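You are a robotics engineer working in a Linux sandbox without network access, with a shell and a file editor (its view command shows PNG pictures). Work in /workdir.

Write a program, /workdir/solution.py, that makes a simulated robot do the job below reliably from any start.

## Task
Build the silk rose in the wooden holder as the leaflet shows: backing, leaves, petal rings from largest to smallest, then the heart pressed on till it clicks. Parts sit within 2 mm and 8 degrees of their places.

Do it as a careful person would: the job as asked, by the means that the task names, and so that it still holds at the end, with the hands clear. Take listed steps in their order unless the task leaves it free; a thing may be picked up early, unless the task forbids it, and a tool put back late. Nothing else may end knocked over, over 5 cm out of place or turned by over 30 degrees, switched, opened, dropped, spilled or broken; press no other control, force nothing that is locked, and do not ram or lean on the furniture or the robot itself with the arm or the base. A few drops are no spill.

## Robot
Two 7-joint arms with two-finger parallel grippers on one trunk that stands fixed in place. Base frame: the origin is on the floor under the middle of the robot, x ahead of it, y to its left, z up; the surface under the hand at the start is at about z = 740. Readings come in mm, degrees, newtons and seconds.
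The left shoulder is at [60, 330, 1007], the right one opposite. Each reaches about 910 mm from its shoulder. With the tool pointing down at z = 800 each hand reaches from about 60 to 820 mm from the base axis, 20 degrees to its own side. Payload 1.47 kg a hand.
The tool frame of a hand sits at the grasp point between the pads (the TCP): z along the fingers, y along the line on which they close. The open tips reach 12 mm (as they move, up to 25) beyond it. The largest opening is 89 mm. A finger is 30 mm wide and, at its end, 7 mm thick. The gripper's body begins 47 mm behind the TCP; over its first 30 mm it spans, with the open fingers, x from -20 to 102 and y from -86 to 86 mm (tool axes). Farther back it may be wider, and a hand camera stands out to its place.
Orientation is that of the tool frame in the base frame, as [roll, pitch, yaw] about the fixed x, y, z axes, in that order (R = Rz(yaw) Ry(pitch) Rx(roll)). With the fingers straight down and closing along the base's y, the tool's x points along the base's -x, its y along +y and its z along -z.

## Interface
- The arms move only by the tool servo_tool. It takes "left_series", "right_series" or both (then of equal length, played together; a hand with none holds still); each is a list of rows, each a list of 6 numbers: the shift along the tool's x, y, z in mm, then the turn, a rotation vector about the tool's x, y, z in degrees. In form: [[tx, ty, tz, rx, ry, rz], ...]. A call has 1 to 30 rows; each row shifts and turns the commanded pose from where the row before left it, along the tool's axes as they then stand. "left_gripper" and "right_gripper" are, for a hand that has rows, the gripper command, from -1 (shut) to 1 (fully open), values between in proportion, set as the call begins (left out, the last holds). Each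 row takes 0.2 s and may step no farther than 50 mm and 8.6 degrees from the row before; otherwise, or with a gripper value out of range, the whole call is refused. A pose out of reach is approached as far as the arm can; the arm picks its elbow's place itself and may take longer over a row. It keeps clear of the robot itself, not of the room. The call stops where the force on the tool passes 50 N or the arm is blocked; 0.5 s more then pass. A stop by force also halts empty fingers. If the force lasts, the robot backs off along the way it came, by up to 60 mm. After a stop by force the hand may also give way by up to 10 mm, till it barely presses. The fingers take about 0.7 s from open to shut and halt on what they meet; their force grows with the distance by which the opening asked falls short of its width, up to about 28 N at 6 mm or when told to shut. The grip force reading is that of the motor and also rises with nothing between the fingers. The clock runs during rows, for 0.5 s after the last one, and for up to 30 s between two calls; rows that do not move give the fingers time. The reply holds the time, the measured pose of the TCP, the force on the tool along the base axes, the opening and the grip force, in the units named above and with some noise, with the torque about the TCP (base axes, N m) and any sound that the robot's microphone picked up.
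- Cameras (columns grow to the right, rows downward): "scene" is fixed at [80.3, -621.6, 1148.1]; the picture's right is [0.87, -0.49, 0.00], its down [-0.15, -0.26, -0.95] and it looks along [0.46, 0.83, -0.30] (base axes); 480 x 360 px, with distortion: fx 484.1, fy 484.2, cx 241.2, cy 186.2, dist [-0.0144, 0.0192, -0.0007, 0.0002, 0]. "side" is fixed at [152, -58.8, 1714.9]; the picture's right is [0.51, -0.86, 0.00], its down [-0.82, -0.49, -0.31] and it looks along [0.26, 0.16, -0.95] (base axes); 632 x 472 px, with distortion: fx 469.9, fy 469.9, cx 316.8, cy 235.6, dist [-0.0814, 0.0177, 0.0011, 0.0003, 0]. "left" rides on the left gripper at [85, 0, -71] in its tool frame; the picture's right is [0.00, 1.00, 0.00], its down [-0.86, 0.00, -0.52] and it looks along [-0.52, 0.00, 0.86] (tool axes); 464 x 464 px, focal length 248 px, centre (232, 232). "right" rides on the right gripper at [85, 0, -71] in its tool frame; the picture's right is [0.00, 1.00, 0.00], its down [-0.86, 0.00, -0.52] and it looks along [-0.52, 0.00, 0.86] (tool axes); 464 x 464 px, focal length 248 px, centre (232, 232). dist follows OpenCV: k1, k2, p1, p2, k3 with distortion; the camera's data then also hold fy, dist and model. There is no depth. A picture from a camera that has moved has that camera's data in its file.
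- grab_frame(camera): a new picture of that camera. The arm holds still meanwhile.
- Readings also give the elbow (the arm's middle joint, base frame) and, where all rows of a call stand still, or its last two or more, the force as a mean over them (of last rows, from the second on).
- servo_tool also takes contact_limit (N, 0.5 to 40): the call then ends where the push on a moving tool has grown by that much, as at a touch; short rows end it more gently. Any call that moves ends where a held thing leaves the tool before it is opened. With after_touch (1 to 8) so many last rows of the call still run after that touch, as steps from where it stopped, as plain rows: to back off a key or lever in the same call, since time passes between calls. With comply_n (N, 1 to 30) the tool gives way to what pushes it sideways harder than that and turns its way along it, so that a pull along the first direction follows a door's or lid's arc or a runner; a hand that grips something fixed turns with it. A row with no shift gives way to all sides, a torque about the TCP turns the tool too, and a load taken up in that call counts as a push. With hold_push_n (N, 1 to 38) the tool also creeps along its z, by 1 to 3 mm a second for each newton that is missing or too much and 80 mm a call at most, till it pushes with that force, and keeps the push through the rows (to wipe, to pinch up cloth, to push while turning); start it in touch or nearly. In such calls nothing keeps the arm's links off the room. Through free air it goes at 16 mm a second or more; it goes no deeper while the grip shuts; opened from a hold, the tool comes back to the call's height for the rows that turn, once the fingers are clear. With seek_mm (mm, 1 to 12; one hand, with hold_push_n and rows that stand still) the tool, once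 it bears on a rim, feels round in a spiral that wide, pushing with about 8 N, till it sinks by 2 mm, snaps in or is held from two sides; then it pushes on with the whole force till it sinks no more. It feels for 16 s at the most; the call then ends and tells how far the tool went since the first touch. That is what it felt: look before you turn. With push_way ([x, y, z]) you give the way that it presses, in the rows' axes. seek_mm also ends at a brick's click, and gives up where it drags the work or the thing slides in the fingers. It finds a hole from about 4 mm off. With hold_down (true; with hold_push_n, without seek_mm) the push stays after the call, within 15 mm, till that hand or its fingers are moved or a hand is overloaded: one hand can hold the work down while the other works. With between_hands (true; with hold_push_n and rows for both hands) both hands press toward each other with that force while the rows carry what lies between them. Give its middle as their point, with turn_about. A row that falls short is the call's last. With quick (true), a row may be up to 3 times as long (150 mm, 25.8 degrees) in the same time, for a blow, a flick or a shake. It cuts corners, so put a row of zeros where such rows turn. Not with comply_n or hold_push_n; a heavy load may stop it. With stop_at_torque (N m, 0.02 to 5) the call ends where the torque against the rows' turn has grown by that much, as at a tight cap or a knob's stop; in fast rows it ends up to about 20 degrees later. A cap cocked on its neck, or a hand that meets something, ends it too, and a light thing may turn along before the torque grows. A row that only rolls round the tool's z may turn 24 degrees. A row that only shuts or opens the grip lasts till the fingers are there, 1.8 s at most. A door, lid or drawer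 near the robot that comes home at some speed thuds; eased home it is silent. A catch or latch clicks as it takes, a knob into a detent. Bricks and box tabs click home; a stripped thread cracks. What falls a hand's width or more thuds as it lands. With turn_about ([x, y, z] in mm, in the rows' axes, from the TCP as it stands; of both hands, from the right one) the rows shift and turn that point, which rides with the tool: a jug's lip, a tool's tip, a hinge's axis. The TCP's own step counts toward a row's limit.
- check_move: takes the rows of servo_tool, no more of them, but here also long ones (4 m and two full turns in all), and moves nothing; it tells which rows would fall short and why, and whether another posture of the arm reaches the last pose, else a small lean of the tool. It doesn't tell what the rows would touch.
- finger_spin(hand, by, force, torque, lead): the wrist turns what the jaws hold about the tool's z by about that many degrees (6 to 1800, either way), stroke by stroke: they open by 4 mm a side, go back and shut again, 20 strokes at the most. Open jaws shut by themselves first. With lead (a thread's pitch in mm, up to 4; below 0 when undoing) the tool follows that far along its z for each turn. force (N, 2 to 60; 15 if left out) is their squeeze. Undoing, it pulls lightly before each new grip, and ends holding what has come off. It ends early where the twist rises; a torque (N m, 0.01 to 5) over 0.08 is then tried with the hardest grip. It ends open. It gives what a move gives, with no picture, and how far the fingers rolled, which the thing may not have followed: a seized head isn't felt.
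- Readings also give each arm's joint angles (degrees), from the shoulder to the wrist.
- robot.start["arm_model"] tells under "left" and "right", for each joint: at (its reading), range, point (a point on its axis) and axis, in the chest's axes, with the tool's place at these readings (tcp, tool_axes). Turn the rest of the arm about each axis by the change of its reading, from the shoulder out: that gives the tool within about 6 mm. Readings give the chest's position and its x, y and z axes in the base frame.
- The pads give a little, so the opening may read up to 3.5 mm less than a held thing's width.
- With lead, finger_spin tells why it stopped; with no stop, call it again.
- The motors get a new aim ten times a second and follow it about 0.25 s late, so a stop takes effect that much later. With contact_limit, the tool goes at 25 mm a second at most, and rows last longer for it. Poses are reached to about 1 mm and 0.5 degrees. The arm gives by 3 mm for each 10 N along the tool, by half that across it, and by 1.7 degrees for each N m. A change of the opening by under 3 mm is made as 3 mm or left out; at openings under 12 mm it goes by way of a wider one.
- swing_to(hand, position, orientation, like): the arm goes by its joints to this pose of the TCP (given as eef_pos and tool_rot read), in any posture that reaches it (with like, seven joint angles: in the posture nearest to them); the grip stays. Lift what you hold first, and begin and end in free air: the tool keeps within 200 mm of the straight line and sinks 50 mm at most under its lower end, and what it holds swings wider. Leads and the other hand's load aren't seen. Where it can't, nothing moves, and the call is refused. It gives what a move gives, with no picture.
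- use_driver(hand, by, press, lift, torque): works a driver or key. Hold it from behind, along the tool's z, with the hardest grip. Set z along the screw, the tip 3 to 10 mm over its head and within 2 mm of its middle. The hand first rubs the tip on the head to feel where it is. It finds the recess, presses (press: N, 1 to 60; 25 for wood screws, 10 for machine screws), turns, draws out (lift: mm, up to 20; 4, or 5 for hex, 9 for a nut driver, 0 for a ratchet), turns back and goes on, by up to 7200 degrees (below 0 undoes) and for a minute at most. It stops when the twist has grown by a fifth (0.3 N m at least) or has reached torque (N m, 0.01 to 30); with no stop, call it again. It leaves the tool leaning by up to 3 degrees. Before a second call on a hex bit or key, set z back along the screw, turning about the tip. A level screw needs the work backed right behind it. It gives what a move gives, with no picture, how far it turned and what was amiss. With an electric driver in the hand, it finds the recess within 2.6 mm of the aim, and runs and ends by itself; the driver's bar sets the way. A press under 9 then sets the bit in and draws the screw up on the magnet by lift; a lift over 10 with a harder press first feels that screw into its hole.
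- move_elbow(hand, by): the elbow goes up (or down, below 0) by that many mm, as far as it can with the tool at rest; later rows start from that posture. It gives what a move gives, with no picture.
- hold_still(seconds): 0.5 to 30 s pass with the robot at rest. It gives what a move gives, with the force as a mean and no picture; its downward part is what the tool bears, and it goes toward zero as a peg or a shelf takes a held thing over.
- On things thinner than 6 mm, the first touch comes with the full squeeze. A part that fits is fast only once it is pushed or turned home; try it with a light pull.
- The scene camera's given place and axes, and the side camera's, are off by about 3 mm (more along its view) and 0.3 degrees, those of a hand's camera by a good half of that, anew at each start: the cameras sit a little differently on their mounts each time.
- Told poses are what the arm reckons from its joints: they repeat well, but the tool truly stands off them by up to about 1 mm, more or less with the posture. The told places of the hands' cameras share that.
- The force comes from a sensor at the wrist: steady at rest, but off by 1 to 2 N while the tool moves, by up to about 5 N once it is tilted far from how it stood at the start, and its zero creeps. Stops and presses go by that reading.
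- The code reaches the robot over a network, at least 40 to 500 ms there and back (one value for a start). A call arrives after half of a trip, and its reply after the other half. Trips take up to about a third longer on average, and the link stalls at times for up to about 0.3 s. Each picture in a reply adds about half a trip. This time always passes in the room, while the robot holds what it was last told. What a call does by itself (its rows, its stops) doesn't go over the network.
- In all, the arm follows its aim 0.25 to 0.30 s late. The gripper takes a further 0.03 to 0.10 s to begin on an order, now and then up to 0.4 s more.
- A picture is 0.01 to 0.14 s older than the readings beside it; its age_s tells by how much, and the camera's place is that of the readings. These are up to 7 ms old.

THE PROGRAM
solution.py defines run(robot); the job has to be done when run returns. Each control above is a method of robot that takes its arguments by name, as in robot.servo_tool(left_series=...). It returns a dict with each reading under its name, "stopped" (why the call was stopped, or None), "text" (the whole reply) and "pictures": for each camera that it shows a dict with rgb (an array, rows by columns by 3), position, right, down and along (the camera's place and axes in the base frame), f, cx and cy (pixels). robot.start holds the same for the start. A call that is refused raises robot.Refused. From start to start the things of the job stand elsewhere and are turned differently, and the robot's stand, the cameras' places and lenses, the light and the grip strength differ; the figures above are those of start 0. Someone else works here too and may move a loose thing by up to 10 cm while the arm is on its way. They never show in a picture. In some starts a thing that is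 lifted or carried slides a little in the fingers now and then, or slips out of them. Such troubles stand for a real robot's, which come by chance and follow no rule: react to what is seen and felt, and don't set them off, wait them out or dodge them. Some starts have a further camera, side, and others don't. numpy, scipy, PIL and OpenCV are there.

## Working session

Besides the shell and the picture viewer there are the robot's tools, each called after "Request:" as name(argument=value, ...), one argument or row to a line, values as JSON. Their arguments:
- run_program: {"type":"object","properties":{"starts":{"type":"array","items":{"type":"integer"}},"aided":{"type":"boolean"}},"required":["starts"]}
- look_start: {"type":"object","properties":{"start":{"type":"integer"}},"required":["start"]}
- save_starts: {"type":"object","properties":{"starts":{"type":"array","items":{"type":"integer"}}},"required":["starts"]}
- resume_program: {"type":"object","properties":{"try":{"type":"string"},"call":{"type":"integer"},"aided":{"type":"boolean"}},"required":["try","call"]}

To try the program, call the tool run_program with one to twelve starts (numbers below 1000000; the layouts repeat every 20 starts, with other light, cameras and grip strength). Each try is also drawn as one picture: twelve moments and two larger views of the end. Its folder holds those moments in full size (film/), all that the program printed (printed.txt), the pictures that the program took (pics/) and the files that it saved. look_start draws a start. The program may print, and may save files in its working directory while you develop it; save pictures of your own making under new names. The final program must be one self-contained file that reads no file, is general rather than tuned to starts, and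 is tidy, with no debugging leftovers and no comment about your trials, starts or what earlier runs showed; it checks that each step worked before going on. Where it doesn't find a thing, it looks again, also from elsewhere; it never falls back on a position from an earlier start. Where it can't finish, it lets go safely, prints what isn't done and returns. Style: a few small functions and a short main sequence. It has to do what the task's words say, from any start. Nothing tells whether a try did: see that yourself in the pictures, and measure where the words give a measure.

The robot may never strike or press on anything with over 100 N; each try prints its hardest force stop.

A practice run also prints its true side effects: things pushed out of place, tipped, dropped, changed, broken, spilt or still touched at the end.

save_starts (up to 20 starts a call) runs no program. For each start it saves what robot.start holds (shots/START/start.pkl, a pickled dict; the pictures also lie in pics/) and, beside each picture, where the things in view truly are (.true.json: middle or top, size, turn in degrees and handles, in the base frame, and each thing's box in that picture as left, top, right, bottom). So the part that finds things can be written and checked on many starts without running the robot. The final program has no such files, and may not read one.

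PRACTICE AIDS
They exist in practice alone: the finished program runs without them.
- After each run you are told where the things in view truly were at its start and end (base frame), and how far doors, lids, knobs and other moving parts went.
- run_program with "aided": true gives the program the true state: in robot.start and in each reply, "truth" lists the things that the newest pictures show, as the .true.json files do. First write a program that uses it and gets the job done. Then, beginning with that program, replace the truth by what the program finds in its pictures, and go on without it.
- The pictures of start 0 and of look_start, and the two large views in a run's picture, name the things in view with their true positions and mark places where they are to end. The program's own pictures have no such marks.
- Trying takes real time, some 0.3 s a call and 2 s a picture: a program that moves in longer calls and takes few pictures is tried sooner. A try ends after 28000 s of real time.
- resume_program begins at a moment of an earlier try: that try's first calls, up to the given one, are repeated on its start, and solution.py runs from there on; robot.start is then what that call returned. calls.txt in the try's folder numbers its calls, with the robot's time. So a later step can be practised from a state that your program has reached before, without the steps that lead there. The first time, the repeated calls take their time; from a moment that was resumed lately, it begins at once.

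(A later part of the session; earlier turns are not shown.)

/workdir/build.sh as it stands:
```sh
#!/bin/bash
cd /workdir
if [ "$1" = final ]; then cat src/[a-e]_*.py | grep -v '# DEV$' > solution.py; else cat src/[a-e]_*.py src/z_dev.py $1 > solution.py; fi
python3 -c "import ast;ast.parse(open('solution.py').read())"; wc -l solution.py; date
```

```bash
cd /workdir && ./build.sh final && grep -n "LOG\|DEV\|\.reply\|SCORES" solution.py; for s in 41 42 47; do echo == $s; cut -c1-230 runs/023_start$s/log.txt | grep -v "post area\|rim\|lowered\|aim \|after" ; done
```

```text
1028 solution.py
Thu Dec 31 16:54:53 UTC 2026
== 41
[0] holder [518.8  -1.5 740. ] yaw 0.0 tilt 0.0 0.8976666314196655 [[57.6, -23.1, -19.7, 117.8, -7.6, 84.2, -139.8], [62.2, -40.7, -35.7, 127.8, -22.4, 87.4, -145.4]]
[10] cal left [ 1.6  1.  -1.3] [518.    0.3 740. ] yaw -0.5 tilt 0.0 0.80
[20] cal right [-1.8 -0.3  0.6] [516.7  -0.8 740. ] yaw -1.0 tilt 0.0 0.93
[31] survey missing [] low 0.70 leaflet [ 656.5 -203.4  740.   652.5  124.8  740. ] 418
[31] clear away heart 9
[36] heart [585.6  67.8 749.1] yaw 10.5 tilt 90.0 0.88 moved 1 [([571.0, 60.0, 750.0], -151.0, 92, [739.0, 761.0])]
[42]   grip left head 208 room 12 width 17.8 20.0
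[46] DROP heart [518.5, 107.5, 787.1] 0.0
[46] short [ 0.3 -0.3 -0.4] yaw 0.0 tilt 0.4 [518.6 107.9 787.5] 207.99965093290905 [54.5, 26.3, -29.6, 118.5, 20.1, 40.2, 39.8]
[46] RETRY clear_away the left hand did not arrive: dropped
[57] survey missing [] low 0.70 leaflet [ 656.3 -203.4  740.   652.8  122.8  740. ] 418
[62] backing [600.4 121.6 740. ] yaw -0.2 tilt 0.0 0.88 moved 0 [([599.0, 121.0, 760.0], 177.0, 0, [740.0, 779.0])]
[68]   grip left head 120 room 17 width 5.4 4.8
[72] DROP backing [554.0, 106.0, 827.3] 0.0
[72] short [-10.8  84.4 -47.4] yaw 0.8 tilt 0.2 [475.5  73.5 875. ] 119.0027792123436 [45.0, 25.4, -22.6, 109.7, 13.1, 47.5, -44.8]
[72] RETRY mount the left hand did not arrive: dropped
[85] survey missing [] low 0.69 leaflet [ 656.1 -203.4  740.   651.9  214.8  740. ] 418
[90] backing [555.7 107.1 740.1] yaw -2.2 tilt 0.0 0.88 moved 1 [([555.0, 107.0, 760.0], 175.0, 0, [740.0, 780.0])]
[96]   grip left head 118 room 34 width 5.4 4.8
[99]   held [0.4 0.1 0. ] yaw 1.2 tilt 0.1 0.57 4.8 [477.1  74.4 830.4] yaw 0.6 tilt 0.4 [([476.0, 74.0, 850.0], 176.0, 0, [830.0, 870.0])]
[107]     [([517.0, 0.0, 785.0], 174.0, 0, [765.0, 805.0])]
[119] leaf collar [435.6 320.6 739.8] yaw 73.2 tilt 0.1 0.94 moved 1 [([420.0, 317.0, 747.0], -77.0, 0, [740.0, 755.0])]
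[126]   grip left head 73 room 56 width 30.9 28.5
[129]   held [ 0.1 -0.1 -0.1] yaw -1.9 tilt 0.2 0.82 28.5 [553.9  61.4 849.7] yaw 57.1 tilt 0.4 [([538.0, 62.0, 857.0], -93.0, 0, [849.0, 865.0])]
[135]     [([502.0, 1.0, 780.0], -91.0, 0, [773.0, 788.0])]
[146] largest petal ring [ 545.5 -333.7  738.9] yaw 7.4 tilt 1.1 0.85 moved 1 [([545.0, -334.0, 750.0], -51.0, 0, [740.0, 759.0])]
[152]   grip right head -119 room 22 width 84.0 82.9
[155]   held [-0.9  0.5 -0.8] yaw 0.4 tilt 0.5 0.60 82.9 [522.5 -85.  853.9] yaw 38.3 tilt 1.3 [([522.0, -86.0, 865.0], -20.0, 0, [855.0, 874.0])]
[160]     [([517.0, -2.0, 787.0], -21.0, 1, [776.0, 798.0])]
[171] large petal ring [415.3  89.6 739.5] yaw 31.9 tilt 0.3 0.88 moved 0 [([415.0, 89.0, 752.0], 132.0, 0, [740.0, 763.0])]
[177]   grip left head 122 room 20 width 72.3 72.5
[180]   held [ 1.5 -0.2  0.9] yaw 0.6 tilt 2.2 0.69 72.5 [481.2  75.9 846.9] yaw 25.6 tilt 2.2 [([480.0, 76.0, 858.0], 126.0, 0, [846.0, 870.0])]
[185]     [([517.0, 0.0, 795.0], 125.0, 2, [782.0, 808.0])]
[196] medium petal ring [ 427.9 -261.7  739.8] yaw -22.0 tilt 0.4 0.91 moved 1 [([428.0, -261.0, 753.0], 93.0, 0, [740.0, 766.0])]
[202]   grip right head -112 room 93 width 62.1 63.3
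[206] DROP medium petal ring [485.5, -163.1, 838.7] 0.0
[206] short [ 81.6  39.6 -36.8] yaw -14.2 tilt 0.3 [531.3 -84.6 875. ] -80.15201893021694 [8.8, 8.8, 12.8, 129.5, -3.2, 42.2, -61.8]
[206] RETRY mount the right hand did not arrive: dropped
[216] survey missing [] low 0.70 leaflet [ 656.4 -201.3  740.   652.7  124.8  740. ] 418
[220] medium petal ring [ 487.7 -197.6  739.7] yaw 0.6 tilt 0.4 0.92 moved 1 [([488.0, -197.0, 753.0], 116.0, 0, [740.0, 766.0])]
[227]   grip right head -125 room 41 width 62.1 62.5
[230]   held [-0.2 -0.9 -0.2] yaw -0.0 tilt 1.0 0.70 62.5 [479.2 -78.5 840.6] yaw 10.3 tilt 1.1 [([480.0, -78.0, 854.0], 125.0, 0, [841.0, 867.0])]
[235]     [([517.0, 0.0, 801.0], 125.0, 1, [787.0, 814.0])]
[246] smallish petal ring [635.  310.9 739.7] yaw 26.3 tilt 0.2 0.89 moved 0 [([634.0, 311.0, 754.0], -115.0, 0, [740.0, 768.0])]
[253]   grip left head 71 room 71 width 49.9 50.0
[256]   held [-1.5 -1.6  0.9] yaw -5.5 tilt 1.0 0.71 50.0 [508.   81.8 835.4] yaw 45.2 tilt 1.0 [([508.0, 83.0, 848.0], -94.0, 1, [834.0, 863.0])]
[260]     [([518.0, 1.0, 804.0], -88.0, 1, [790.0, 819.0])]
[271] small petal ring [583.9 -87.2 739.2] yaw 42.1 tilt 0.1 0.92 moved 1 [([584.0, -86.0, 754.0], 23.0, 0, [740.0, 768.0])]
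[277]   grip right head -183 room 11 width 39.5 40.0
[280]    ! ['heard: thud']
[281] DROP small petal ring [480.6, -76.8, 874.7] 0.0
[281] short [-0.9 -0.4 -0.3] yaw -0.2 tilt 0.5 [479.8 -77.4 875. ] -115.73709023809306 [12.8, 11.0, 19.1, 120.2, -5.3, 49.6, -29.1]
[281] RETRY mount the right hand did not arrive: dropped
[294] survey missing [] low 0.69 leaflet [ 656.1 -203.3  740.   652.   214.8  740. ] 418
[298] small petal ring [ 531.  -123.7  766.3] yaw 148.3 tilt 177.6 0.77 moved 3 [([531.0, -122.0, 754.0], -12.0, 178, [739.0, 768.0])]
[304]   grip right head -90 room 46 width 37.7 0.0
[306] RETRY mount the fingers missed the small petal ring
[319] survey missing [] low 0.56 leaflet [ 656.3 -205.4  740.   653.1  126.8  740. ] 418
[323] small petal ring [540.8 -61.5 767.1] yaw 164.1 tilt 176.6 0.61 moved 1 [([540.0, -60.0, 754.0], 4.0, 176, [739.0, 770.0])]
[329]   grip right head -90 room 12 width 39.4 0.0
[330]    ! ['stops so far: 1, the hardest at 50 N']
[331]    ! ['stops so far: 1, the hardest at 50 N']
[331] RETRY mount the fingers missed the small petal ring
[332]    ! ['stops so far: 1, the hardest at 50 N']
[333]    ! ['stops so far: 1, the hardest at 50 N']
[335]    ! ['stops so far: 1, the hardest at 50 N']
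[336]    ! ['stops so far: 1, the hardest at 50 N']
[337]    ! ['stops so far: 1, the hardest at 50 N']
[338]    ! ['stops so far: 1, the hardest at 50 N']
[340]    ! ['stops so far: 1, the hardest at 50 N']
[341]    ! ['stops so far: 1, the hardest at 50 N']
[343]    ! ['stops so far: 1, the hardest at 50 N']
[344] survey missing [] low 0.68 leaflet [ 656.5 -203.4  740.   652.7  124.8  740. ] 418
[345]    ! ['stops so far: 1, the hardest at 50 N']
[347]    ! ['stops so far: 1, the hardest at 50 N']
[348] small petal ring [556.5 -44.7 766.4] yaw 138.4 tilt 177.9 0.58 moved 1 [([556.0, -44.0, 754.0], -21.0, 179, [739.0, 768.0])]
[348] RETRY mount there is no room to grip the small petal ring
[349]    ! ['stops so far: 1, the hardest at 50 N']
[350]    ! ['stops so far: 1, the hardest at 50 N']
[352]    ! ['stops so far: 1, the hardest at 50 N']
[354]    ! ['stops so far: 1, the hardest at 50 N']
[355]    ! ['stops so far: 1, the hardest at 50 N']
[356]    ! ['stops so far: 1, the hardest at 50 N']
[357]    ! ['stops so far: 1, the hardest at 50 N']
[358]    ! ['stops so far: 1, the hardest at 50 N']
[360]    ! ['stops so far: 1, the hardest at 50 N']
[361] survey missing [] low 0.69 leaflet [ 656.4 -201.3  740.   652.1  214.8  740. ] 418
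[362]    ! ['stops so far: 1, the hardest at 50 N']
[364]    ! ['stops so far: 1, the hardest at 50 N']
[365]    ! ['stops so far: 1, the hardest at 50 N']
[366] small petal ring [555.1 -44.7 766.6] yaw 139.0 tilt 177.3 0.60 moved 3 [([556.0, -44.0, 754.0], -21.0, 179, [739.0, 768.0])]
[366] RETRY mount there is no room to grip the small petal ring
[367]    ! ['stops so far: 1, the hardest at 50 N']
[368]    ! ['stops so far: 1, the hardest at 50 N']
[370]    ! ['stops so far: 1, the hardest at 50 N']
[372]    ! ['stops so far: 1, the hardest at 50 N']
[373]    ! ['stops so far: 1, the hardest at 50 N']
[375]    ! ['stops so far: 1, the hardest at 50 N']
[376] survey missing [] low 0.69 leaflet [ 655.7 -201.3  740.   653.6  124.7  740. ] 418
[377]    ! ['stops so far: 1, the hardest at 50 N']
[379]    ! ['stops so far: 1, the hardest at 50 N']
[380]    ! ['stops so far: 1, the hardest at 50 N']
[381] small petal ring [556.1 -45.  766.7] yaw 138.9 tilt 179.0 0.61 moved 2 [([556.0, -44.0, 754.0], -21.0, 179, [739.0, 768.0])]
[381] RETRY mount there is no room to grip the small petal ring
[382]    ! ['stops so far: 1, the hardest at 50 N']
[383]    ! ['stops so far: 1, the hardest at 50 N']
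[385]    ! ['stops so far: 1, the hardest at 50 N']
[387]    ! ['stops so far: 1, the hardest at 50 N']
[388]    ! ['stops so far: 1, the hardest at 50 N']
[390]    ! ['stops so far: 1, the hardest at 50 N']
[391] survey missing [] low 0.69 leaflet [ 656.2 -205.4  740.   652.2  214.8  740. ] 418
[392]    ! ['stops so far: 1, the hardest at 50 N']
[394]    ! ['stops so far: 1, the hardest at 50 N']
[395]    ! ['stops so far: 1, the hardest at 50 N']
[396] small petal ring [556.  -44.7 766.1] yaw 139.0 tilt 178.2 0.59 moved 2 [([556.0, -44.0, 754.0], -21.0, 179, [739.0, 768.0])]
[396] RETRY mount there is no room to grip the small petal ring
[397]    ! ['stops so far: 1, the hardest at 50 N']
[398]    ! ['stops so far: 1, the hardest at 50 N']
[400]    ! ['stops so far: 1, the hardest at 50 N']
[402]    ! ['stops so far: 1, the hardest at 50 N']
[403]    ! ['stops so far: 1, the hardest at 50 N']
[405]    ! ['stops so far: 1, the hardest at 50 N']
[406] survey missing [] low 0.67 leaflet [ 655.9 -203.3  740.   654.   124.8  740. ] 418
[407]    ! ['stops so far: 1, the hardest at 50 N']
[409]    ! ['stops so far: 1, the hardest at 50 N']
[410]    ! ['stops so far: 1, the hardest at 50 N']
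[411] small petal ring [556.2 -44.8 766.5] yaw 138.7 tilt 178.5 0.60 moved 2 [([556.0, -44.0, 754.0], -21.0, 179, [739.0, 768.0])]
[411] RETRY mount there is no room to grip the small petal ring
[412]    ! ['stops so far: 1, the hardest at 50 N']
[412] DONE False
== 42
[0] holder [515.3  49.1 740. ] yaw 0.0 tilt 0.0 0.8747335867115269 [[61.1, -24.0, -22.5, 118.5, -8.9, 84.0, -138.6], [78.6, -33.7, -44.0, 117.4, -22.8, 88.4, -139.6]]
[10] cal left [-0.6  0.1  0.3] [516.2  49.9 740. ] yaw 0.5 tilt 0.0 0.86
[20] cal right [ 0.8 -0.5 -1.7] [516.   50.3 740. ] yaw -0.5 tilt 0.0 0.89
[33] survey missing [] low 0.78 leaflet [ 648.5 -156.8  740.   646.4  255.2  740. ] 418
[38] backing [335.8 116.7 740. ] yaw 3.7 tilt 0.0 0.88 moved 0 [([337.0, 117.0, 760.0], -171.0, 0, [740.0, 779.0])]
[44]   grip left head 124 room 69 width 5.4 4.8
[47]   held [-0.5 -0.1 -0.3] yaw 0.2 tilt 0.4 0.69 4.8 [473.7 124.3 831.6] yaw -0.3 tilt 0.3 [([474.0, 124.0, 852.0], -175.0, 0, [832.0, 871.0])]
[54]     [([517.0, 50.0, 785.0], -174.0, 1, [765.0, 805.0])]
[64] leaf collar [426.7 343.9 739.6] yaw 50.8 tilt 0.2 0.89 moved 1 [([433.0, 331.0, 747.0], 21.0, 0, [740.0, 755.0])]
[70]   grip left head 51 room 55 width 30.9 28.9
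[73]   held [-0.3 -0.2  0.3] yaw -0.2 tilt 0.2 0.79 28.9 [551.2 113.1 849.5] yaw 59.0 tilt 0.6 [([559.0, 100.0, 857.0], 29.0, 0, [849.0, 865.0])]
[81]     [([525.0, 37.0, 780.0], 29.0, 0, [773.0, 788.0])]
[93] largest petal ring [ 624.6 -265.5  738.4] yaw 5.8 tilt 0.6 0.89 moved 0 [([624.0, -265.0, 750.0], -124.0, 0, [740.0, 759.0])]
[99]   grip right head -120 room 16 width 83.9 83.2
[102]    ! ['heard: thud']
[103] DROP largest petal ring [520.0, -34.5, 874.9] 0.0
[103] short [-0.1 -0.1 -0.1] yaw 0.1 tilt 0.1 [519.9 -34.6 875. ] -87.35656765270903 [54.5, 21.7, -24.3, 106.5, 10.8, 53.9, -67.3]
[103] RETRY mount the right hand did not arrive: dropped
[119] survey missing [] low 0.80 leaflet [ 647.9 -156.8  740.   646.8  261.2  740. ] 418
[123] largest petal ring [516.4 -62.3 738.6] yaw 50.0 tilt 0.7 0.87 moved 1 [([516.0, -63.0, 750.0], -80.0, 0, [740.0, 759.0])]
[129]   grip right head -112 room 23 width 84.0 83.6
[132]   held [-0.4 -0.4 -0.2] yaw -0.8 tilt 1.0 0.70 83.6 [466.5 -19.4 852.3] yaw 37.8 tilt 0.7 [([466.0, -19.0, 863.0], -92.0, 0, [853.0, 873.0])]
[136]     [([516.0, 51.0, 787.0], -91.0, 1, [777.0, 798.0])]
[148] large petal ring [557.6 177.1 740. ] yaw 33.1 tilt 0.1 0.91 moved 0 [([558.0, 177.0, 752.0], -11.0, 0, [740.0, 763.0])]
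[154]   grip left head 123 room 21 width 72.3 72.5
[158] DROP large petal ring [519.6, 152.4, 832.1] 0.0
[158] short [  2.8  46.7 -43. ] yaw 4.1 tilt 0.4 [480.  127.3 875. ] 115.1052273301876 [62.6, 20.1, -43.2, 121.7, 19.6, 44.7, -53.7]
[158] RETRY mount the left hand did not arrive: dropped
[169] survey missing [] low 0.79 leaflet [ 648.  -156.8  740.   647.   255.2  740. ] 418
[174] large petal ring [530.4 147.3 740.1] yaw 31.4 tilt 0.2 0.86 moved 0 [([531.0, 147.0, 752.0], -13.0, 0, [740.0, 763.0])]
[181]   grip left head 121 room 12 width 72.3 72.5
[184]   held [-0.7  0.2 -0.7] yaw 0.2 tilt 0.4 0.78 72.5 [478.1 126.4 844.7] yaw 26.0 tilt 0.4 [([478.0, 126.0, 857.0], -18.0, 0, [845.0, 869.0])]
[188]     [([516.0, 50.0, 795.0], -19.0, 0, [783.0, 807.0])]
[199] medium petal ring [ 505.4 -171.5  739.7] yaw 53.1 tilt 0.2 0.94 moved 0 [([507.0, -171.0, 753.0], -120.0, 0, [740.0, 766.0])]
[205]   grip right head -109 room 52 width 62.1 62.2
[208]    ! ['heard: thud']
[209] DROP medium petal ring [531.4, -33.1, 874.9] 0.0
[209] short [-0.2  0.3 -0.1] yaw -0.3 tilt 0.1 [531.7 -33.2 875. ] -79.37698274140897 [29.5, 22.0, 3.1, 103.9, -1.6, 54.2, -67.1]
[209] RETRY mount the right hand did not arrive: dropped
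[219] survey missing [] low 0.81 leaflet [ 647.9 -156.8  740.   647.2  261.2  740. ] 418
[223] medium petal ring [ 549.3 -111.3  763.5] yaw 172.4 tilt 179.4 0.85 moved 1 [([550.0, -111.0, 753.0], 130.0, 179, [739.0, 766.0])]
[230]   grip right head -120 room 14 width 54.3 0.0
[232] RETRY mount the fingers missed the medium petal ring
[242] survey missing [] low 0.81 leaflet [ 648.6 -156.8  740.   647.4  255.2  740. ] 418
[246] medium petal ring [ 547.1 -200.7  763.9] yaw 110.3 tilt 179.4 0.85 moved 2 [([548.0, -200.0, 753.0], 140.0, 179, [739.0, 766.0])]
[253]    ! ['stopped in row 1 (right hand): the held thing left the tool; the commanded pose is now the measured one']
[253]   grip right head -120 room 16 width 54.6 0.0
[255] RETRY mount the fingers missed the medium petal ring
[265] survey missing [] low 0.79 leaflet [ 648.2 -156.8  740.   647.2  255.2  740. ] 418
[269] medium petal ring [ 533.5 -230.1  763.8] yaw -174.5 tilt 179.6 0.84 moved 2 [([534.0, -230.0, 753.0], 144.0, 179, [739.0, 766.0])]
[275]   grip right head -120 room 26 width 53.8 0.0
[277] RETRY mount the fingers missed the medium petal ring
[287] survey missing [] low 0.79 leaflet [ 648.4 -156.8  740.   646.6  257.2  740. ] 418
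[291] medium petal ring [ 522.7 -258.   763.3] yaw -172.1 tilt 179.5 0.85 moved 2 [([524.0, -258.0, 753.0], 146.0, 179, [739.0, 766.0])]
[297]   grip right head -120 room 33 width 53.4 11.1
[298]    ! ['stops so far: 1, the hardest at 50 N']
[299]    ! ['stops so far: 1, the hardest at 50 N']
[299] RETRY mount the fingers missed the medium petal ring
[300]    ! ['stops so far: 1, the hardest at 50 N']
[301]    ! ['stops so far: 1, the hardest at 50 N']
[303]    ! ['stops so far: 1, the hardest at 50 N']
[305]    ! ['stops so far: 1, the hardest at 50 N']
[306]    ! ['stops so far: 1, the hardest at 50 N']
[308]    ! ['stops so far: 1, the hardest at 50 N']
[309]    ! ['stops so far: 1, the hardest at 50 N']
[310]    ! ['stops so far: 1, the hardest at 50 N']
[311]    ! ['stops so far: 1, the hardest at 50 N']
[312] survey missing [] low 0.83 leaflet [ 648.5 -156.8  740.   646.7  255.2  740. ] 418
[313]    ! ['stops so far: 1, the hardest at 50 N']
[315]    ! ['stops so far: 1, the hardest at 50 N']
[316]    ! ['stops so far: 1, the hardest at 50 N']
[317]    ! ['stops so far: 1, the hardest at 50 N']
[318]    ! ['stops so far: 1, the hardest at 50 N']
[319] medium petal ring [ 511.9 -286.5  763.5] yaw -172.1 tilt 179.6 0.85 moved 2 [([513.0, -286.0, 753.0], 146.0, 179, [739.0, 766.0])]
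[320]    ! ['stops so far: 1, the hardest at 50 N']
[321]    ! ['stops so far: 1, the hardest at 50 N']
[322]    ! ['stops so far: 1, the hardest at 50 N']
[324]    ! ['stops so far: 1, the hardest at 50 N']
[326]    ! ['stops so far: 1, the hardest at 50 N']
[326]   grip right head -120 room 42 width 53.6 0.0
[327]    ! ['stops so far: 1, the hardest at 50 N']
[328]    ! ['stops so far: 1, the hardest at 50 N']
[328] RETRY mount the fingers missed the medium petal ring
[329]    ! ['stops so far: 1, the hardest at 50 N']
[330]    ! ['stops so far: 1, the hardest at 50 N']
[332]    ! ['stops so far: 1, the hardest at 50 N']
[334]    ! ['stops so far: 1, the hardest at 50 N']
[335]    ! ['stops so far: 1, the hardest at 50 N']
[337]    ! ['stops so far: 1, the hardest at 50 N']
[338] survey missing [] low 0.82 leaflet [ 648.3 -154.8  740.   647.   255.2  740. ] 418
[339]    ! ['stops so far: 1, the hardest at 50 N']
[341]    ! ['stops so far: 1, the hardest at 50 N']
[342] medium petal ring [ 489.2 -321.4  763.6] yaw -176.8 tilt 179.6 0.85 moved 1 [([490.0, -321.0, 753.0], 141.0, 179, [739.0, 766.0])]
[343]    ! ['stops so far: 1, the hardest at 50 N']
[344]    ! ['stops so far: 1, the hardest at 50 N']
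[346]    ! ['stops so far: 1, the hardest at 50 N']
[348]    ! ['stops so far: 1, the hardest at 50 N']
[348]   grip right head -120 room 65 width 53.9 50.0
[349]    ! ['stops so far: 1, the hardest at 50 N', 'stopped in row 2 (right hand): the held thing left the tool; the commanded pose is now the measured one']
[349] short [-5.1  0.8 -9.1] yaw -0.1 tilt 0.3 [ 495.9 -311.   791.6] -119.65707139584319 [38.5, 31.0, -26.5, 113.8, -13.3, 63.2, -39.1]
[349] RETRY mount the right hand did not arrive: stopped in row 2 (right hand): the held thing left the tool; the commanded pose is now the measured one
[350]    ! ['stops so far: 1, the hardest at 50 N']
[351]    ! ['stops so far: 1, the hardest at 50 N']
[353]    ! ['stops so far: 1, the hardest at 50 N']
[355]    ! ['stops so far: 1, the hardest at 50 N']
[356]    ! ['stops so far: 1, the hardest at 50 N']
[358]    ! ['stops so far: 1, the hardest at 50 N']
[359] survey missing [] low 0.82 leaflet [ 648.2 -156.8  740.   647.1  255.2  740. ] 418
[360]    ! ['stops so far: 1, the hardest at 50 N']
[362]    ! ['stops so far: 1, the hardest at 50 N']
[363] medium petal ring [ 472.3 -343.3  763.7] yaw 125.4 tilt 178.3 0.84 moved 2 [([474.0, -343.0, 753.0], 155.0, 179, [739.0, 766.0])]
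[364]    ! ['stops so far: 1, the hardest at 50 N']
[365]    ! ['stops so far: 1, the hardest at 50 N']
[367]    ! ['stops so far: 1, the hardest at 50 N']
[369]    ! ['stops so far: 1, the hardest at 50 N']
[369]   grip right head -120 room 77 width 54.0 0.0
[370]    ! ['stops so far: 1, the hardest at 50 N']
[371]    ! ['stops so far: 1, the hardest at 50 N']
[371] RETRY mount the fingers missed the medium petal ring
[372]    ! ['stops so far: 1, the hardest at 50 N']
[372] DONE False
== 47
[0] holder [516.5  95.3 740. ] yaw 0.0 tilt 0.0 0.8173075280057533 [[38.6, -19.1, -15.5, 124.5, -5.2, 74.1, -154.7], [80.1, -33.1, -47.4, 123.3, -24.1, 81.3, -138.3]]
[9] cal left [-2.   2.8  3.3] [515.7 100.4 740. ] yaw 0.0 tilt 0.0 0.75
[19] cal right [0.3 2.2 3.3] [516.8 100.8 740. ] yaw -1.0 tilt 0.0 0.83
[30] survey missing [] low 0.77 leaflet [ 600.7 -158.8  740.   602.5  267.2  740. ] 342
[30] clear away heart 0
[35] heart [471.   70.3 748.8] yaw -153.8 tilt 90.0 0.86 moved 1 [([473.0, 86.0, 750.0], 168.0, 92, [737.0, 763.0])]
[41]   grip left head 176 room 3 width 30.5 32.0
[44]   laid [474.   -3.  749.2] yaw -82.2 tilt 90.1 head 176 room 16 0.7
[50] backing [338.3 187.8 740.3] yaw -3.1 tilt 0.0 0.88 moved 1 [([339.0, 187.0, 760.0], -158.0, 0, [740.0, 779.0])]
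[56]   grip left head 117 room 36 width 5.4 4.8
[59]   held [-1.  -0.1 -0.4] yaw 2.0 tilt 0.4 0.49 4.8 [474.7 174.1 830.1] yaw 0.7 tilt 0.6 [([476.0, 174.0, 850.0], -156.0, 0, [830.0, 870.0])]
[70]     [([517.0, 100.0, 785.0], -158.0, 0, [765.0, 805.0])]
[80] leaf collar [436.8 337.5 740.1] yaw 53.3 tilt 0.2 0.92 moved 1 [([423.0, 339.0, 747.0], -97.0, 0, [740.0, 755.0])]
[86]   grip left head 53 room 55 width 30.9 28.4
[90] DROP leaf collar [465.0, 343.5, 796.2] 0.0
[90] short [  60.3 -176.2  -78. ] yaw -5.3 tilt 0.3 [570.9 190.8 875. ] 58.988859300664245 [22.9, 6.4, -24.4, 142.4, 5.2, 31.5, -132.1]
[90] RETRY mount the left hand did not arrive: dropped
[100] survey missing [] low 0.74 leaflet [ 600.6 -158.8  740.   602.8  267.2  740. ] 343
[105] leaf collar [451.9 328.  740.2] yaw 42.6 tilt 0.1 0.95 moved 1 [([438.0, 332.0, 747.0], -107.0, 0, [740.0, 755.0])]
[113]   grip left head 163 room 45 width 30.9 28.8
[116]   held [-0.  -1.6  0.1] yaw -0.2 tilt 0.3 0.80 28.8 [553.5 163.5 848.9] yaw -60.9 tilt 0.4 [([563.0, 177.0, 856.0], 149.0, 0, [849.0, 864.0])]
[126]     [([526.0, 114.0, 780.0], 149.0, 0, [772.0, 788.0])]
[137] largest petal ring [ 406.5 -167.   739. ] yaw -22.7 tilt 1.1 0.84 moved 1 [([406.0, -169.0, 750.0], -9.0, 0, [740.0, 759.0])]
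[143]   grip right head -113 room 33 width 84.0 84.0
[147] DROP largest petal ring [451.1, -29.2, 846.6] 0.0
[147] short [ 60.4 -14.1 -28.5] yaw 3.4 tilt 0.1 [469.6  30.1 875. ] -123.7504844398702 [41.8, 13.6, -4.3, 121.1, 1.4, 45.4, -23.0]
[147] RETRY mount the right hand did not arrive: dropped
[157] survey missing [] low 0.74 leaflet [ 600.4 -158.8  740.   602.8  267.2  740. ] 341
[161] largest petal ring [451.1 -23.4 738.9] yaw 8.9 tilt 0.9 0.78 moved 0 [([450.0, -25.0, 750.0], -49.0, 0, [740.0, 759.0])]
[167]   grip right head -189 room 17 width 83.9 83.6
[170]   held [-0.3 -0.2 -0.8] yaw 0.1 tilt 0.5 0.59 83.6 [521.9  15.4 852.2] yaw 110.2 tilt 1.0 [([523.0, 15.0, 864.0], 52.0, 0, [854.0, 873.0])]
[178]     [([519.0, 100.0, 788.0], 52.0, 1, [777.0, 798.0])]
[189] large petal ring [445.7 178.1 740.2] yaw 76.5 tilt 0.2 0.93 moved 1 [([446.0, 178.0, 752.0], -39.0, 0, [740.0, 763.0])]
[198]   grip left head 95 room 12 width 72.3 72.4
[201]   held [-0.1  0.5 -0.7] yaw -0.0 tilt 0.6 0.84 72.4 [478.2 176.7 846.4] yaw 97.0 tilt 0.6 [([479.0, 176.0, 858.0], -19.0, 0, [846.0, 870.0])]
[213]     [([517.0, 100.0, 795.0], -19.0, 1, [782.0, 807.0])]
[224] medium petal ring [374.3 -12.6 739.7] yaw 20.2 tilt 0.1 0.90 moved 0 [([374.0, -13.0, 753.0], -9.0, 0, [740.0, 766.0])]
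[230]   grip right head -106 room 35 width 62.1 61.6
[234] DROP medium petal ring [427.1, 5.8, 834.9] 0.0
[234] short [ 35.8  42.5 -40.4] yaw 4.9 tilt 0.3 [479.8  24.3 875. ] -115.83850969261232 [47.0, 15.7, -4.7, 120.5, 1.7, 44.2, -27.9]
[234] RETRY mount the right hand did not arrive: dropped
[244] survey missing [] low 0.79 leaflet [ 600.4 -158.8  740.   602.8  267.2  740. ] 341
[249] medium petal ring [411.3  18.4 740. ] yaw 59.4 tilt 0.3 0.90 moved 1 [([413.0, 19.0, 753.0], -42.0, 0, [740.0, 766.0])]
[255]   grip left head 113 room 12 width 62.1 62.8
[258]   held [-1.2 -0.6  0.8] yaw -0.1 tilt 0.8 0.77 62.8 [457.6 159.1 842.1] yaw 81.9 tilt 0.8 [([458.0, 161.0, 854.0], -19.0, 1, [840.0, 867.0])]
[264]     [([517.0, 102.0, 801.0], -18.0, 1, [787.0, 814.0])]
[274] smallish petal ring [501.8 465.  739.9] yaw 39.3 tilt 0.1 0.90 moved 1 [([503.0, 465.0, 754.0], 78.0, 0, [740.0, 768.0])]
[280]   grip left head 84 room 100 width 49.9 50.8
[283]    ! ['heard: thud']
[284] DROP smallish petal ring [507.8, 185.8, 876.4] 0.0
[284] short [ 0.5 -0.4  1.4] yaw 0.0 tilt 0.4 [508.3 185.3 875. ] 95.75279629266595 [21.3, 6.7, -3.7, 124.9, 1.0, 48.2, -67.1]
[284] RETRY mount the left hand did not arrive: dropped
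[294] survey missing [] low 0.76 leaflet [ 600.5 -158.8  740.   602.9  267.2  740. ] 341
[299] smallish petal ring [506.8 186.  740. ] yaw 40.2 tilt 0.1 0.91 moved 1 [([508.0, 185.0, 754.0], 79.0, 0, [740.0, 768.0])]
[306]   grip left head 85 room 8 width 49.9 50.8
[309]   held [-2.7  1.1 -0.1] yaw -4.1 tilt 1.2 0.80 50.8 [506.6 183.5 836.3] yaw 46.8 tilt 1.3 [([509.0, 185.0, 849.0], 88.0, 0, [835.0, 864.0])]
[318]     [([517.0, 101.0, 804.0], 93.0, 2, [789.0, 819.0])]
[329] small petal ring [ 512.  -278.   739.3] yaw -21.1 tilt 0.0 0.92 moved 1 [([512.0, -279.0, 754.0], 49.0, 0, [740.0, 768.0])]
[335]   grip right head -66 room 61 width 39.5 40.4
[339] DROP small petal ring [487.3, -45.0, 857.2] 0.0
[339] short [ 65.1 -24.8 -18. ] yaw 11.3 tilt 0.2 [479.7  24.3 875. ] -115.89987856151521 [56.3, 17.2, -23.9, 115.9, 8.9, 48.6, -48.0]
[339] RETRY mount the right hand did not arrive: dropped
[352] survey missing [] low 0.72 leaflet [ 600.6 -158.8  740.   602.6  267.2  740. ] 341
[356] small petal ring [414.3 -16.1 739.3] yaw 61.0 tilt 0.2 0.90 moved 1 [([415.0, -17.0, 754.0], 41.0, 0, [740.0, 768.0])]
[363]   grip right head -74 room 33 width 39.5 40.4
[366]   held [-0.3  1.2  1.2] yaw -2.7 tilt 1.2 0.73 40.4 [478.9  24.5 833.2] yaw 16.4 tilt 1.1 [([479.0, 22.0, 847.0], -1.0, 0, [833.0, 861.0])]
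[374]     [([517.0, 100.0, 809.0], 2.0, 1, [795.0, 824.0])]
[384] smallest petal ring [489.1 -66.3 746.4] yaw 153.4 tilt 61.9 0.82 moved 0 [([478.0, -70.0, 753.0], -68.0, 59, [728.0, 778.0])]
[390]   grip right head -167 room 24 width 28.5 31.2
[393]   laid [501.1 -60.6 746.9] yaw -169.8 tilt 62.0 head -130 room 29 1.1
[399] smallest petal ring [502.  -60.1 747. ] yaw -168.0 tilt 63.4 0.78 moved 1 [([495.0, -70.0, 753.0], -31.0, 59, [728.0, 778.0])]
[405]   grip right head -131 room 52 width 32.2 32.4
[409] DROP smallest petal ring [484.4, -80.0, 810.3] 0.0
[409] short [18.2  0.8  6.4] yaw -13.7 tilt 8.8 [495.2 -65.3 803.8] -110.0 [68.5, 22.5, -39.2, 121.9, 20.9, 42.4, -40.6]
[409] RETRY mount the right hand did not arrive: dropped
[420] survey missing [] low 0.72 leaflet [ 600.6 -158.8  740.   602.9  267.2  740. ] 342
[424] smallest petal ring [492.9 -79.3 746.1] yaw -33.7 tilt 59.9 0.75 moved 1 [([504.0, -80.0, 753.0], -17.0, 59, [730.0, 776.0])]
[430]   grip right head -179 room 24 width 29.0 31.2
[433]   laid [482.6 -95.4 746.6] yaw 105.1 tilt 59.7 head -40 room 15 1.0
[439] smallest petal ring [482.6 -94.8 746.4] yaw 104.0 tilt 60.9 0.78 moved 1 [([474.0, -88.0, 753.0], 123.0, 59, [730.0, 776.0])]
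[446]   grip right head -38 room 25 width 32.1 32.4
[449]   laid [473.8 -88.2 740.9] yaw 49.1 tilt 0.5 head -110 room 63 -1.4
[458] smallest petal ring [473.1 -88.3 740.4] yaw 48.4 tilt 0.2 0.88 moved 1 [([474.0, -89.0, 753.0], 60.0, 0, [740.0, 767.0])]
[465]   grip right head -102 room 43 width 31.5 31.6
[468]   held [ 0.6  1.5 -0.1] yaw -4.0 tilt 0.8 0.80 31.6 [460.6  39.3 832.3] yaw 12.9 tilt 0.7 [([460.0, 38.0, 845.0], 28.0, 1, [832.0, 859.0])]
[480]     [([517.0, 100.0, 811.0], 32.0, 1, [797.0, 824.0])]
[491] heart [507.7  -0.2 748.9] yaw -99.6 tilt 90.1 0.92 moved 1 [([507.0, 15.0, 750.0], 0.0, 92, [737.0, 764.0])]
[497]   grip left head 99 room 12 width 17.8 19.6
[501] DROP heart [518.1, -20.1, 810.0] 0.0
[501] short [-0.7  3.7 21.8] yaw -15.4 tilt 0.2 [519.6 -23.7 788.2] 230.0 [44.5, 31.1, -8.1, 101.7, 6.0, 47.4, 68.0]
[501] RETRY mount the left hand did not arrive: dropped
[512] survey missing [] low 0.89 leaflet [ 600.5 -156.8  740.   602.8  267.2  740. ] 344
[517] heart [584.7  52.8 748.9] yaw 119.6 tilt 90.0 0.74 moved 1 [([578.0, 39.0, 750.0], 149.0, 92, [738.0, 762.0])]
[517] RETRY mount there is no room to grip the heart
[527] survey missing [] low 0.88 leaflet [ 600.7 -156.8  740.   602.9  267.2  740. ] 343
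[533] heart [584.8  52.8 749. ] yaw 117.9 tilt 90.0 0.77 moved 1 [([578.0, 39.0, 750.0], 149.0, 92, [738.0, 762.0])]
[533] RETRY mount there is no room to grip the heart
[543] survey missing [] low 0.88 leaflet [ 600.6 -158.8  740.   602.9  267.2  740. ] 342
[548] heart [584.6  52.7 748.9] yaw -49.7 tilt 90.0 0.75 moved 1 [([578.0, 39.0, 750.0], 149.0, 92, [738.0, 762.0])]
[548] RETRY mount there is no room to grip the heart
[561] survey missing [] low 0.88 leaflet [ 600.6 -156.8  740.   603.1  267.2  740. ] 343
[568] heart [584.9  52.9 749. ] yaw 156.9 tilt 90.0 0.76 moved 1 [([578.0, 39.0, 750.0], 149.0, 92, [738.0, 762.0])]
[568] RETRY mount there is no room to grip the heart
[581] survey missing [] low 0.89 leaflet [ 600.4 -158.8  740.   602.9  267.2  740. ] 343
[587] heart [584.8  52.7 748.9] yaw 113.6 tilt 90.0 0.74 moved 1 [([578.0, 39.0, 750.0], 149.0, 92, [738.0, 762.0])]
[587] RETRY mount there is no room to grip the heart
[600] survey missing [] low 0.88 leaflet [ 600.6 -158.8  740.   602.8  267.2  740. ] 343
[606] heart [584.7  52.8 748.9] yaw 103.6 tilt 90.0 0.73 moved 1 [([578.0, 39.0, 750.0], 149.0, 92, [738.0, 762.0])]
[606] RETRY mount there is no room to grip the heart
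[619] survey missing [] low 0.89 leaflet [ 600.5 -158.8  740.   602.7  265.3  740. ] 343
[624] heart [584.9  52.7 748.8] yaw 136.6 tilt 90.0 0.75 moved 1 [([578.0, 39.0, 750.0], 149.0, 92, [738.0, 762.0])]
[624] RETRY mount there is no room to grip the heart
[625] DONE False
```

Request:
run_program(
  starts=[100,101,102],
)

```text
start 100: the program ran to its end; ended at 630 s after 336 calls; force stops 0; side effects: none; picture: runs/024_start100/film.png
truly, at the start (base frame, mm): brooch backing middle [581.0, 116.0, 760.0], turned -103.0 degrees; leaf collar middle [398.0, 362.0, 747.0], turned 36.0 degrees; largest petal ring middle [517.0, -104.0, 750.0], turned -103.0 degrees; large petal ring middle [540.0, 285.0, 752.0], turned 175.0 degrees; medium petal ring middle [428.0, 69.0, 753.0], turned 155.0 degrees; smallish petal ring middle [578.0, 391.0, 754.0], turned 70.0 degrees; small petal ring middle [348.0, -31.0, 754.0], turned -145.0 degrees; smallest petal ring middle [414.0, -26.0, 753.0], turned -165.0 degrees; rose heart middle [580.0, 34.0, 750.0], turned 18.0 degrees; leaflet middle [736.0, 99.0, 873.0], turned -91.0 degrees
truly, at the end (base frame, mm): brooch backing middle [516.0, 100.0, 785.0], turned -103.0 degrees; leaf collar middle [526.0, 88.0, 780.0], turned 36.0 degrees; largest petal ring middle [516.0, 101.0, 785.0], turned -88.0 degrees; large petal ring middle [516.0, 101.0, 791.0], turned -160.0 degrees; medium petal ring middle [517.0, 100.0, 795.0], turned -160.0 degrees; smallish petal ring middle [516.0, 100.0, 799.0], turned 92.0 degrees; small petal ring middle [516.0, 100.0, 802.0], turned -88.0 degrees; smallest petal ring middle [516.0, 101.0, 805.0], turned 154.0 degrees; rose heart middle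 [516.0, 100.0, 812.0], turned -175.0 degrees; brown stock box middle [762.0, 550.0, 769.0], turned -91.0 degrees; large yellow ribbon reel middle [762.0, -350.0, 753.0], turned -70.0 degrees
mount: the largest petal ring has moved

start 101: the program ran to its end; ended at 635 s after 363 calls; force stops 0; side effects: none; picture: runs/024_start101/film.png
truly, at the start (base frame, mm): brooch backing middle [599.0, 121.0, 760.0], turned 177.0 degrees; leaf collar middle [420.0, 317.0, 747.0], turned -77.0 degrees; largest petal ring middle [545.0, -334.0, 750.0], turned -51.0 degrees; large petal ring middle [415.0, 89.0, 752.0], turned 132.0 degrees; medium petal ring middle [428.0, -261.0, 753.0], turned 93.0 degrees; smallish petal ring middle [634.0, 311.0, 754.0], turned -115.0 degrees; small petal ring middle [584.0, -86.0, 754.0], turned 23.0 degrees; smallest petal ring middle [353.0, -75.0, 753.0], turned -53.0 degrees; rose heart middle [571.0, 60.0, 750.0], turned -151.0 degrees; leaflet middle [746.0, 10.0, 873.0], turned -89.0 degrees; large yellow ribbon reel middle [762.0, -450.0, 753.0], turned -70.0 degrees
truly, at the end (base frame, mm): brooch backing middle [517.0, 0.0, 785.0], turned 171.0 degrees; leaf collar middle [501.0, 0.0, 780.0], turned -91.0 degrees; largest petal ring middle [515.0, -1.0, 785.0], turned -20.0 degrees; large petal ring middle [517.0, -1.0, 791.0], turned 53.0 degrees; medium petal ring middle [517.0, -1.0, 795.0], turned 127.0 degrees; smallish petal ring middle [517.0, 0.0, 799.0], turned -90.0 degrees; small petal ring middle [516.0, -1.0, 802.0], turned 1.0 degrees; smallest petal ring middle [516.0, -1.0, 805.0], turned -89.0 degrees; rose heart middle [517.0, 0.0, 812.0], turned 169.0 degrees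; brown stock box middle [762.0, 450.0, 769.0], turned -91.0 degrees; large yellow ribbon reel middle [762.0, -450.0, 753.0], turned -70.0 degrees
clear_away: the heart has moved
mount: the left hand did not arrive: stopped in row 1 (left hand): the held thing left the tool; the commanded pose is now the measured one

start 102: the program ran to its end; ended at 553 s after 322 calls; force stops 0; side effects: none; picture: runs/024_start102/film.png
truly, at the start (base frame, mm): brooch backing middle [337.0, 117.0, 760.0], turned -171.0 degrees; leaf collar middle [433.0, 331.0, 747.0], turned 21.0 degrees; largest petal ring middle [624.0, -265.0, 750.0], turned -124.0 degrees; large petal ring middle [558.0, 177.0, 752.0], turned -11.0 degrees; medium petal ring middle [507.0, -171.0, 753.0], turned -120.0 degrees; smallish petal ring middle [591.0, 305.0, 754.0], turned -81.0 degrees; small petal ring middle [357.0, -79.0, 754.0], turned 34.0 degrees; smallest petal ring middle [397.0, 24.0, 753.0], turned -151.0 degrees; rose heart middle [466.0, 211.0, 750.0], turned -42.0 degrees; leaflet middle [741.0, 50.0, 873.0], turned -90.0 degrees
truly, at the end (base frame, mm): brooch backing middle [517.0, 50.0, 785.0], turned -152.0 degrees; leaf collar middle [524.0, 37.0, 780.0], turned 27.0 degrees; largest petal ring middle [516.0, 51.0, 785.0], turned -93.0 degrees; large petal ring middle [517.0, 50.0, 791.0], turned -21.0 degrees; medium petal ring middle [517.0, 51.0, 795.0], turned -92.0 degrees; smallish petal ring middle [517.0, 51.0, 799.0], turned -85.0 degrees; small petal ring middle [516.0, 50.0, 802.0], turned 0.0 degrees; smallest petal ring middle [517.0, 51.0, 805.0], turned 152.0 degrees; rose heart middle [517.0, 50.0, 812.0], turned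 112.0 degrees; brown stock box middle [762.0, 500.0, 769.0], turned -91.0 degrees; large yellow ribbon reel middle [762.0, -400.0, 753.0], turned -70.0 degrees
```

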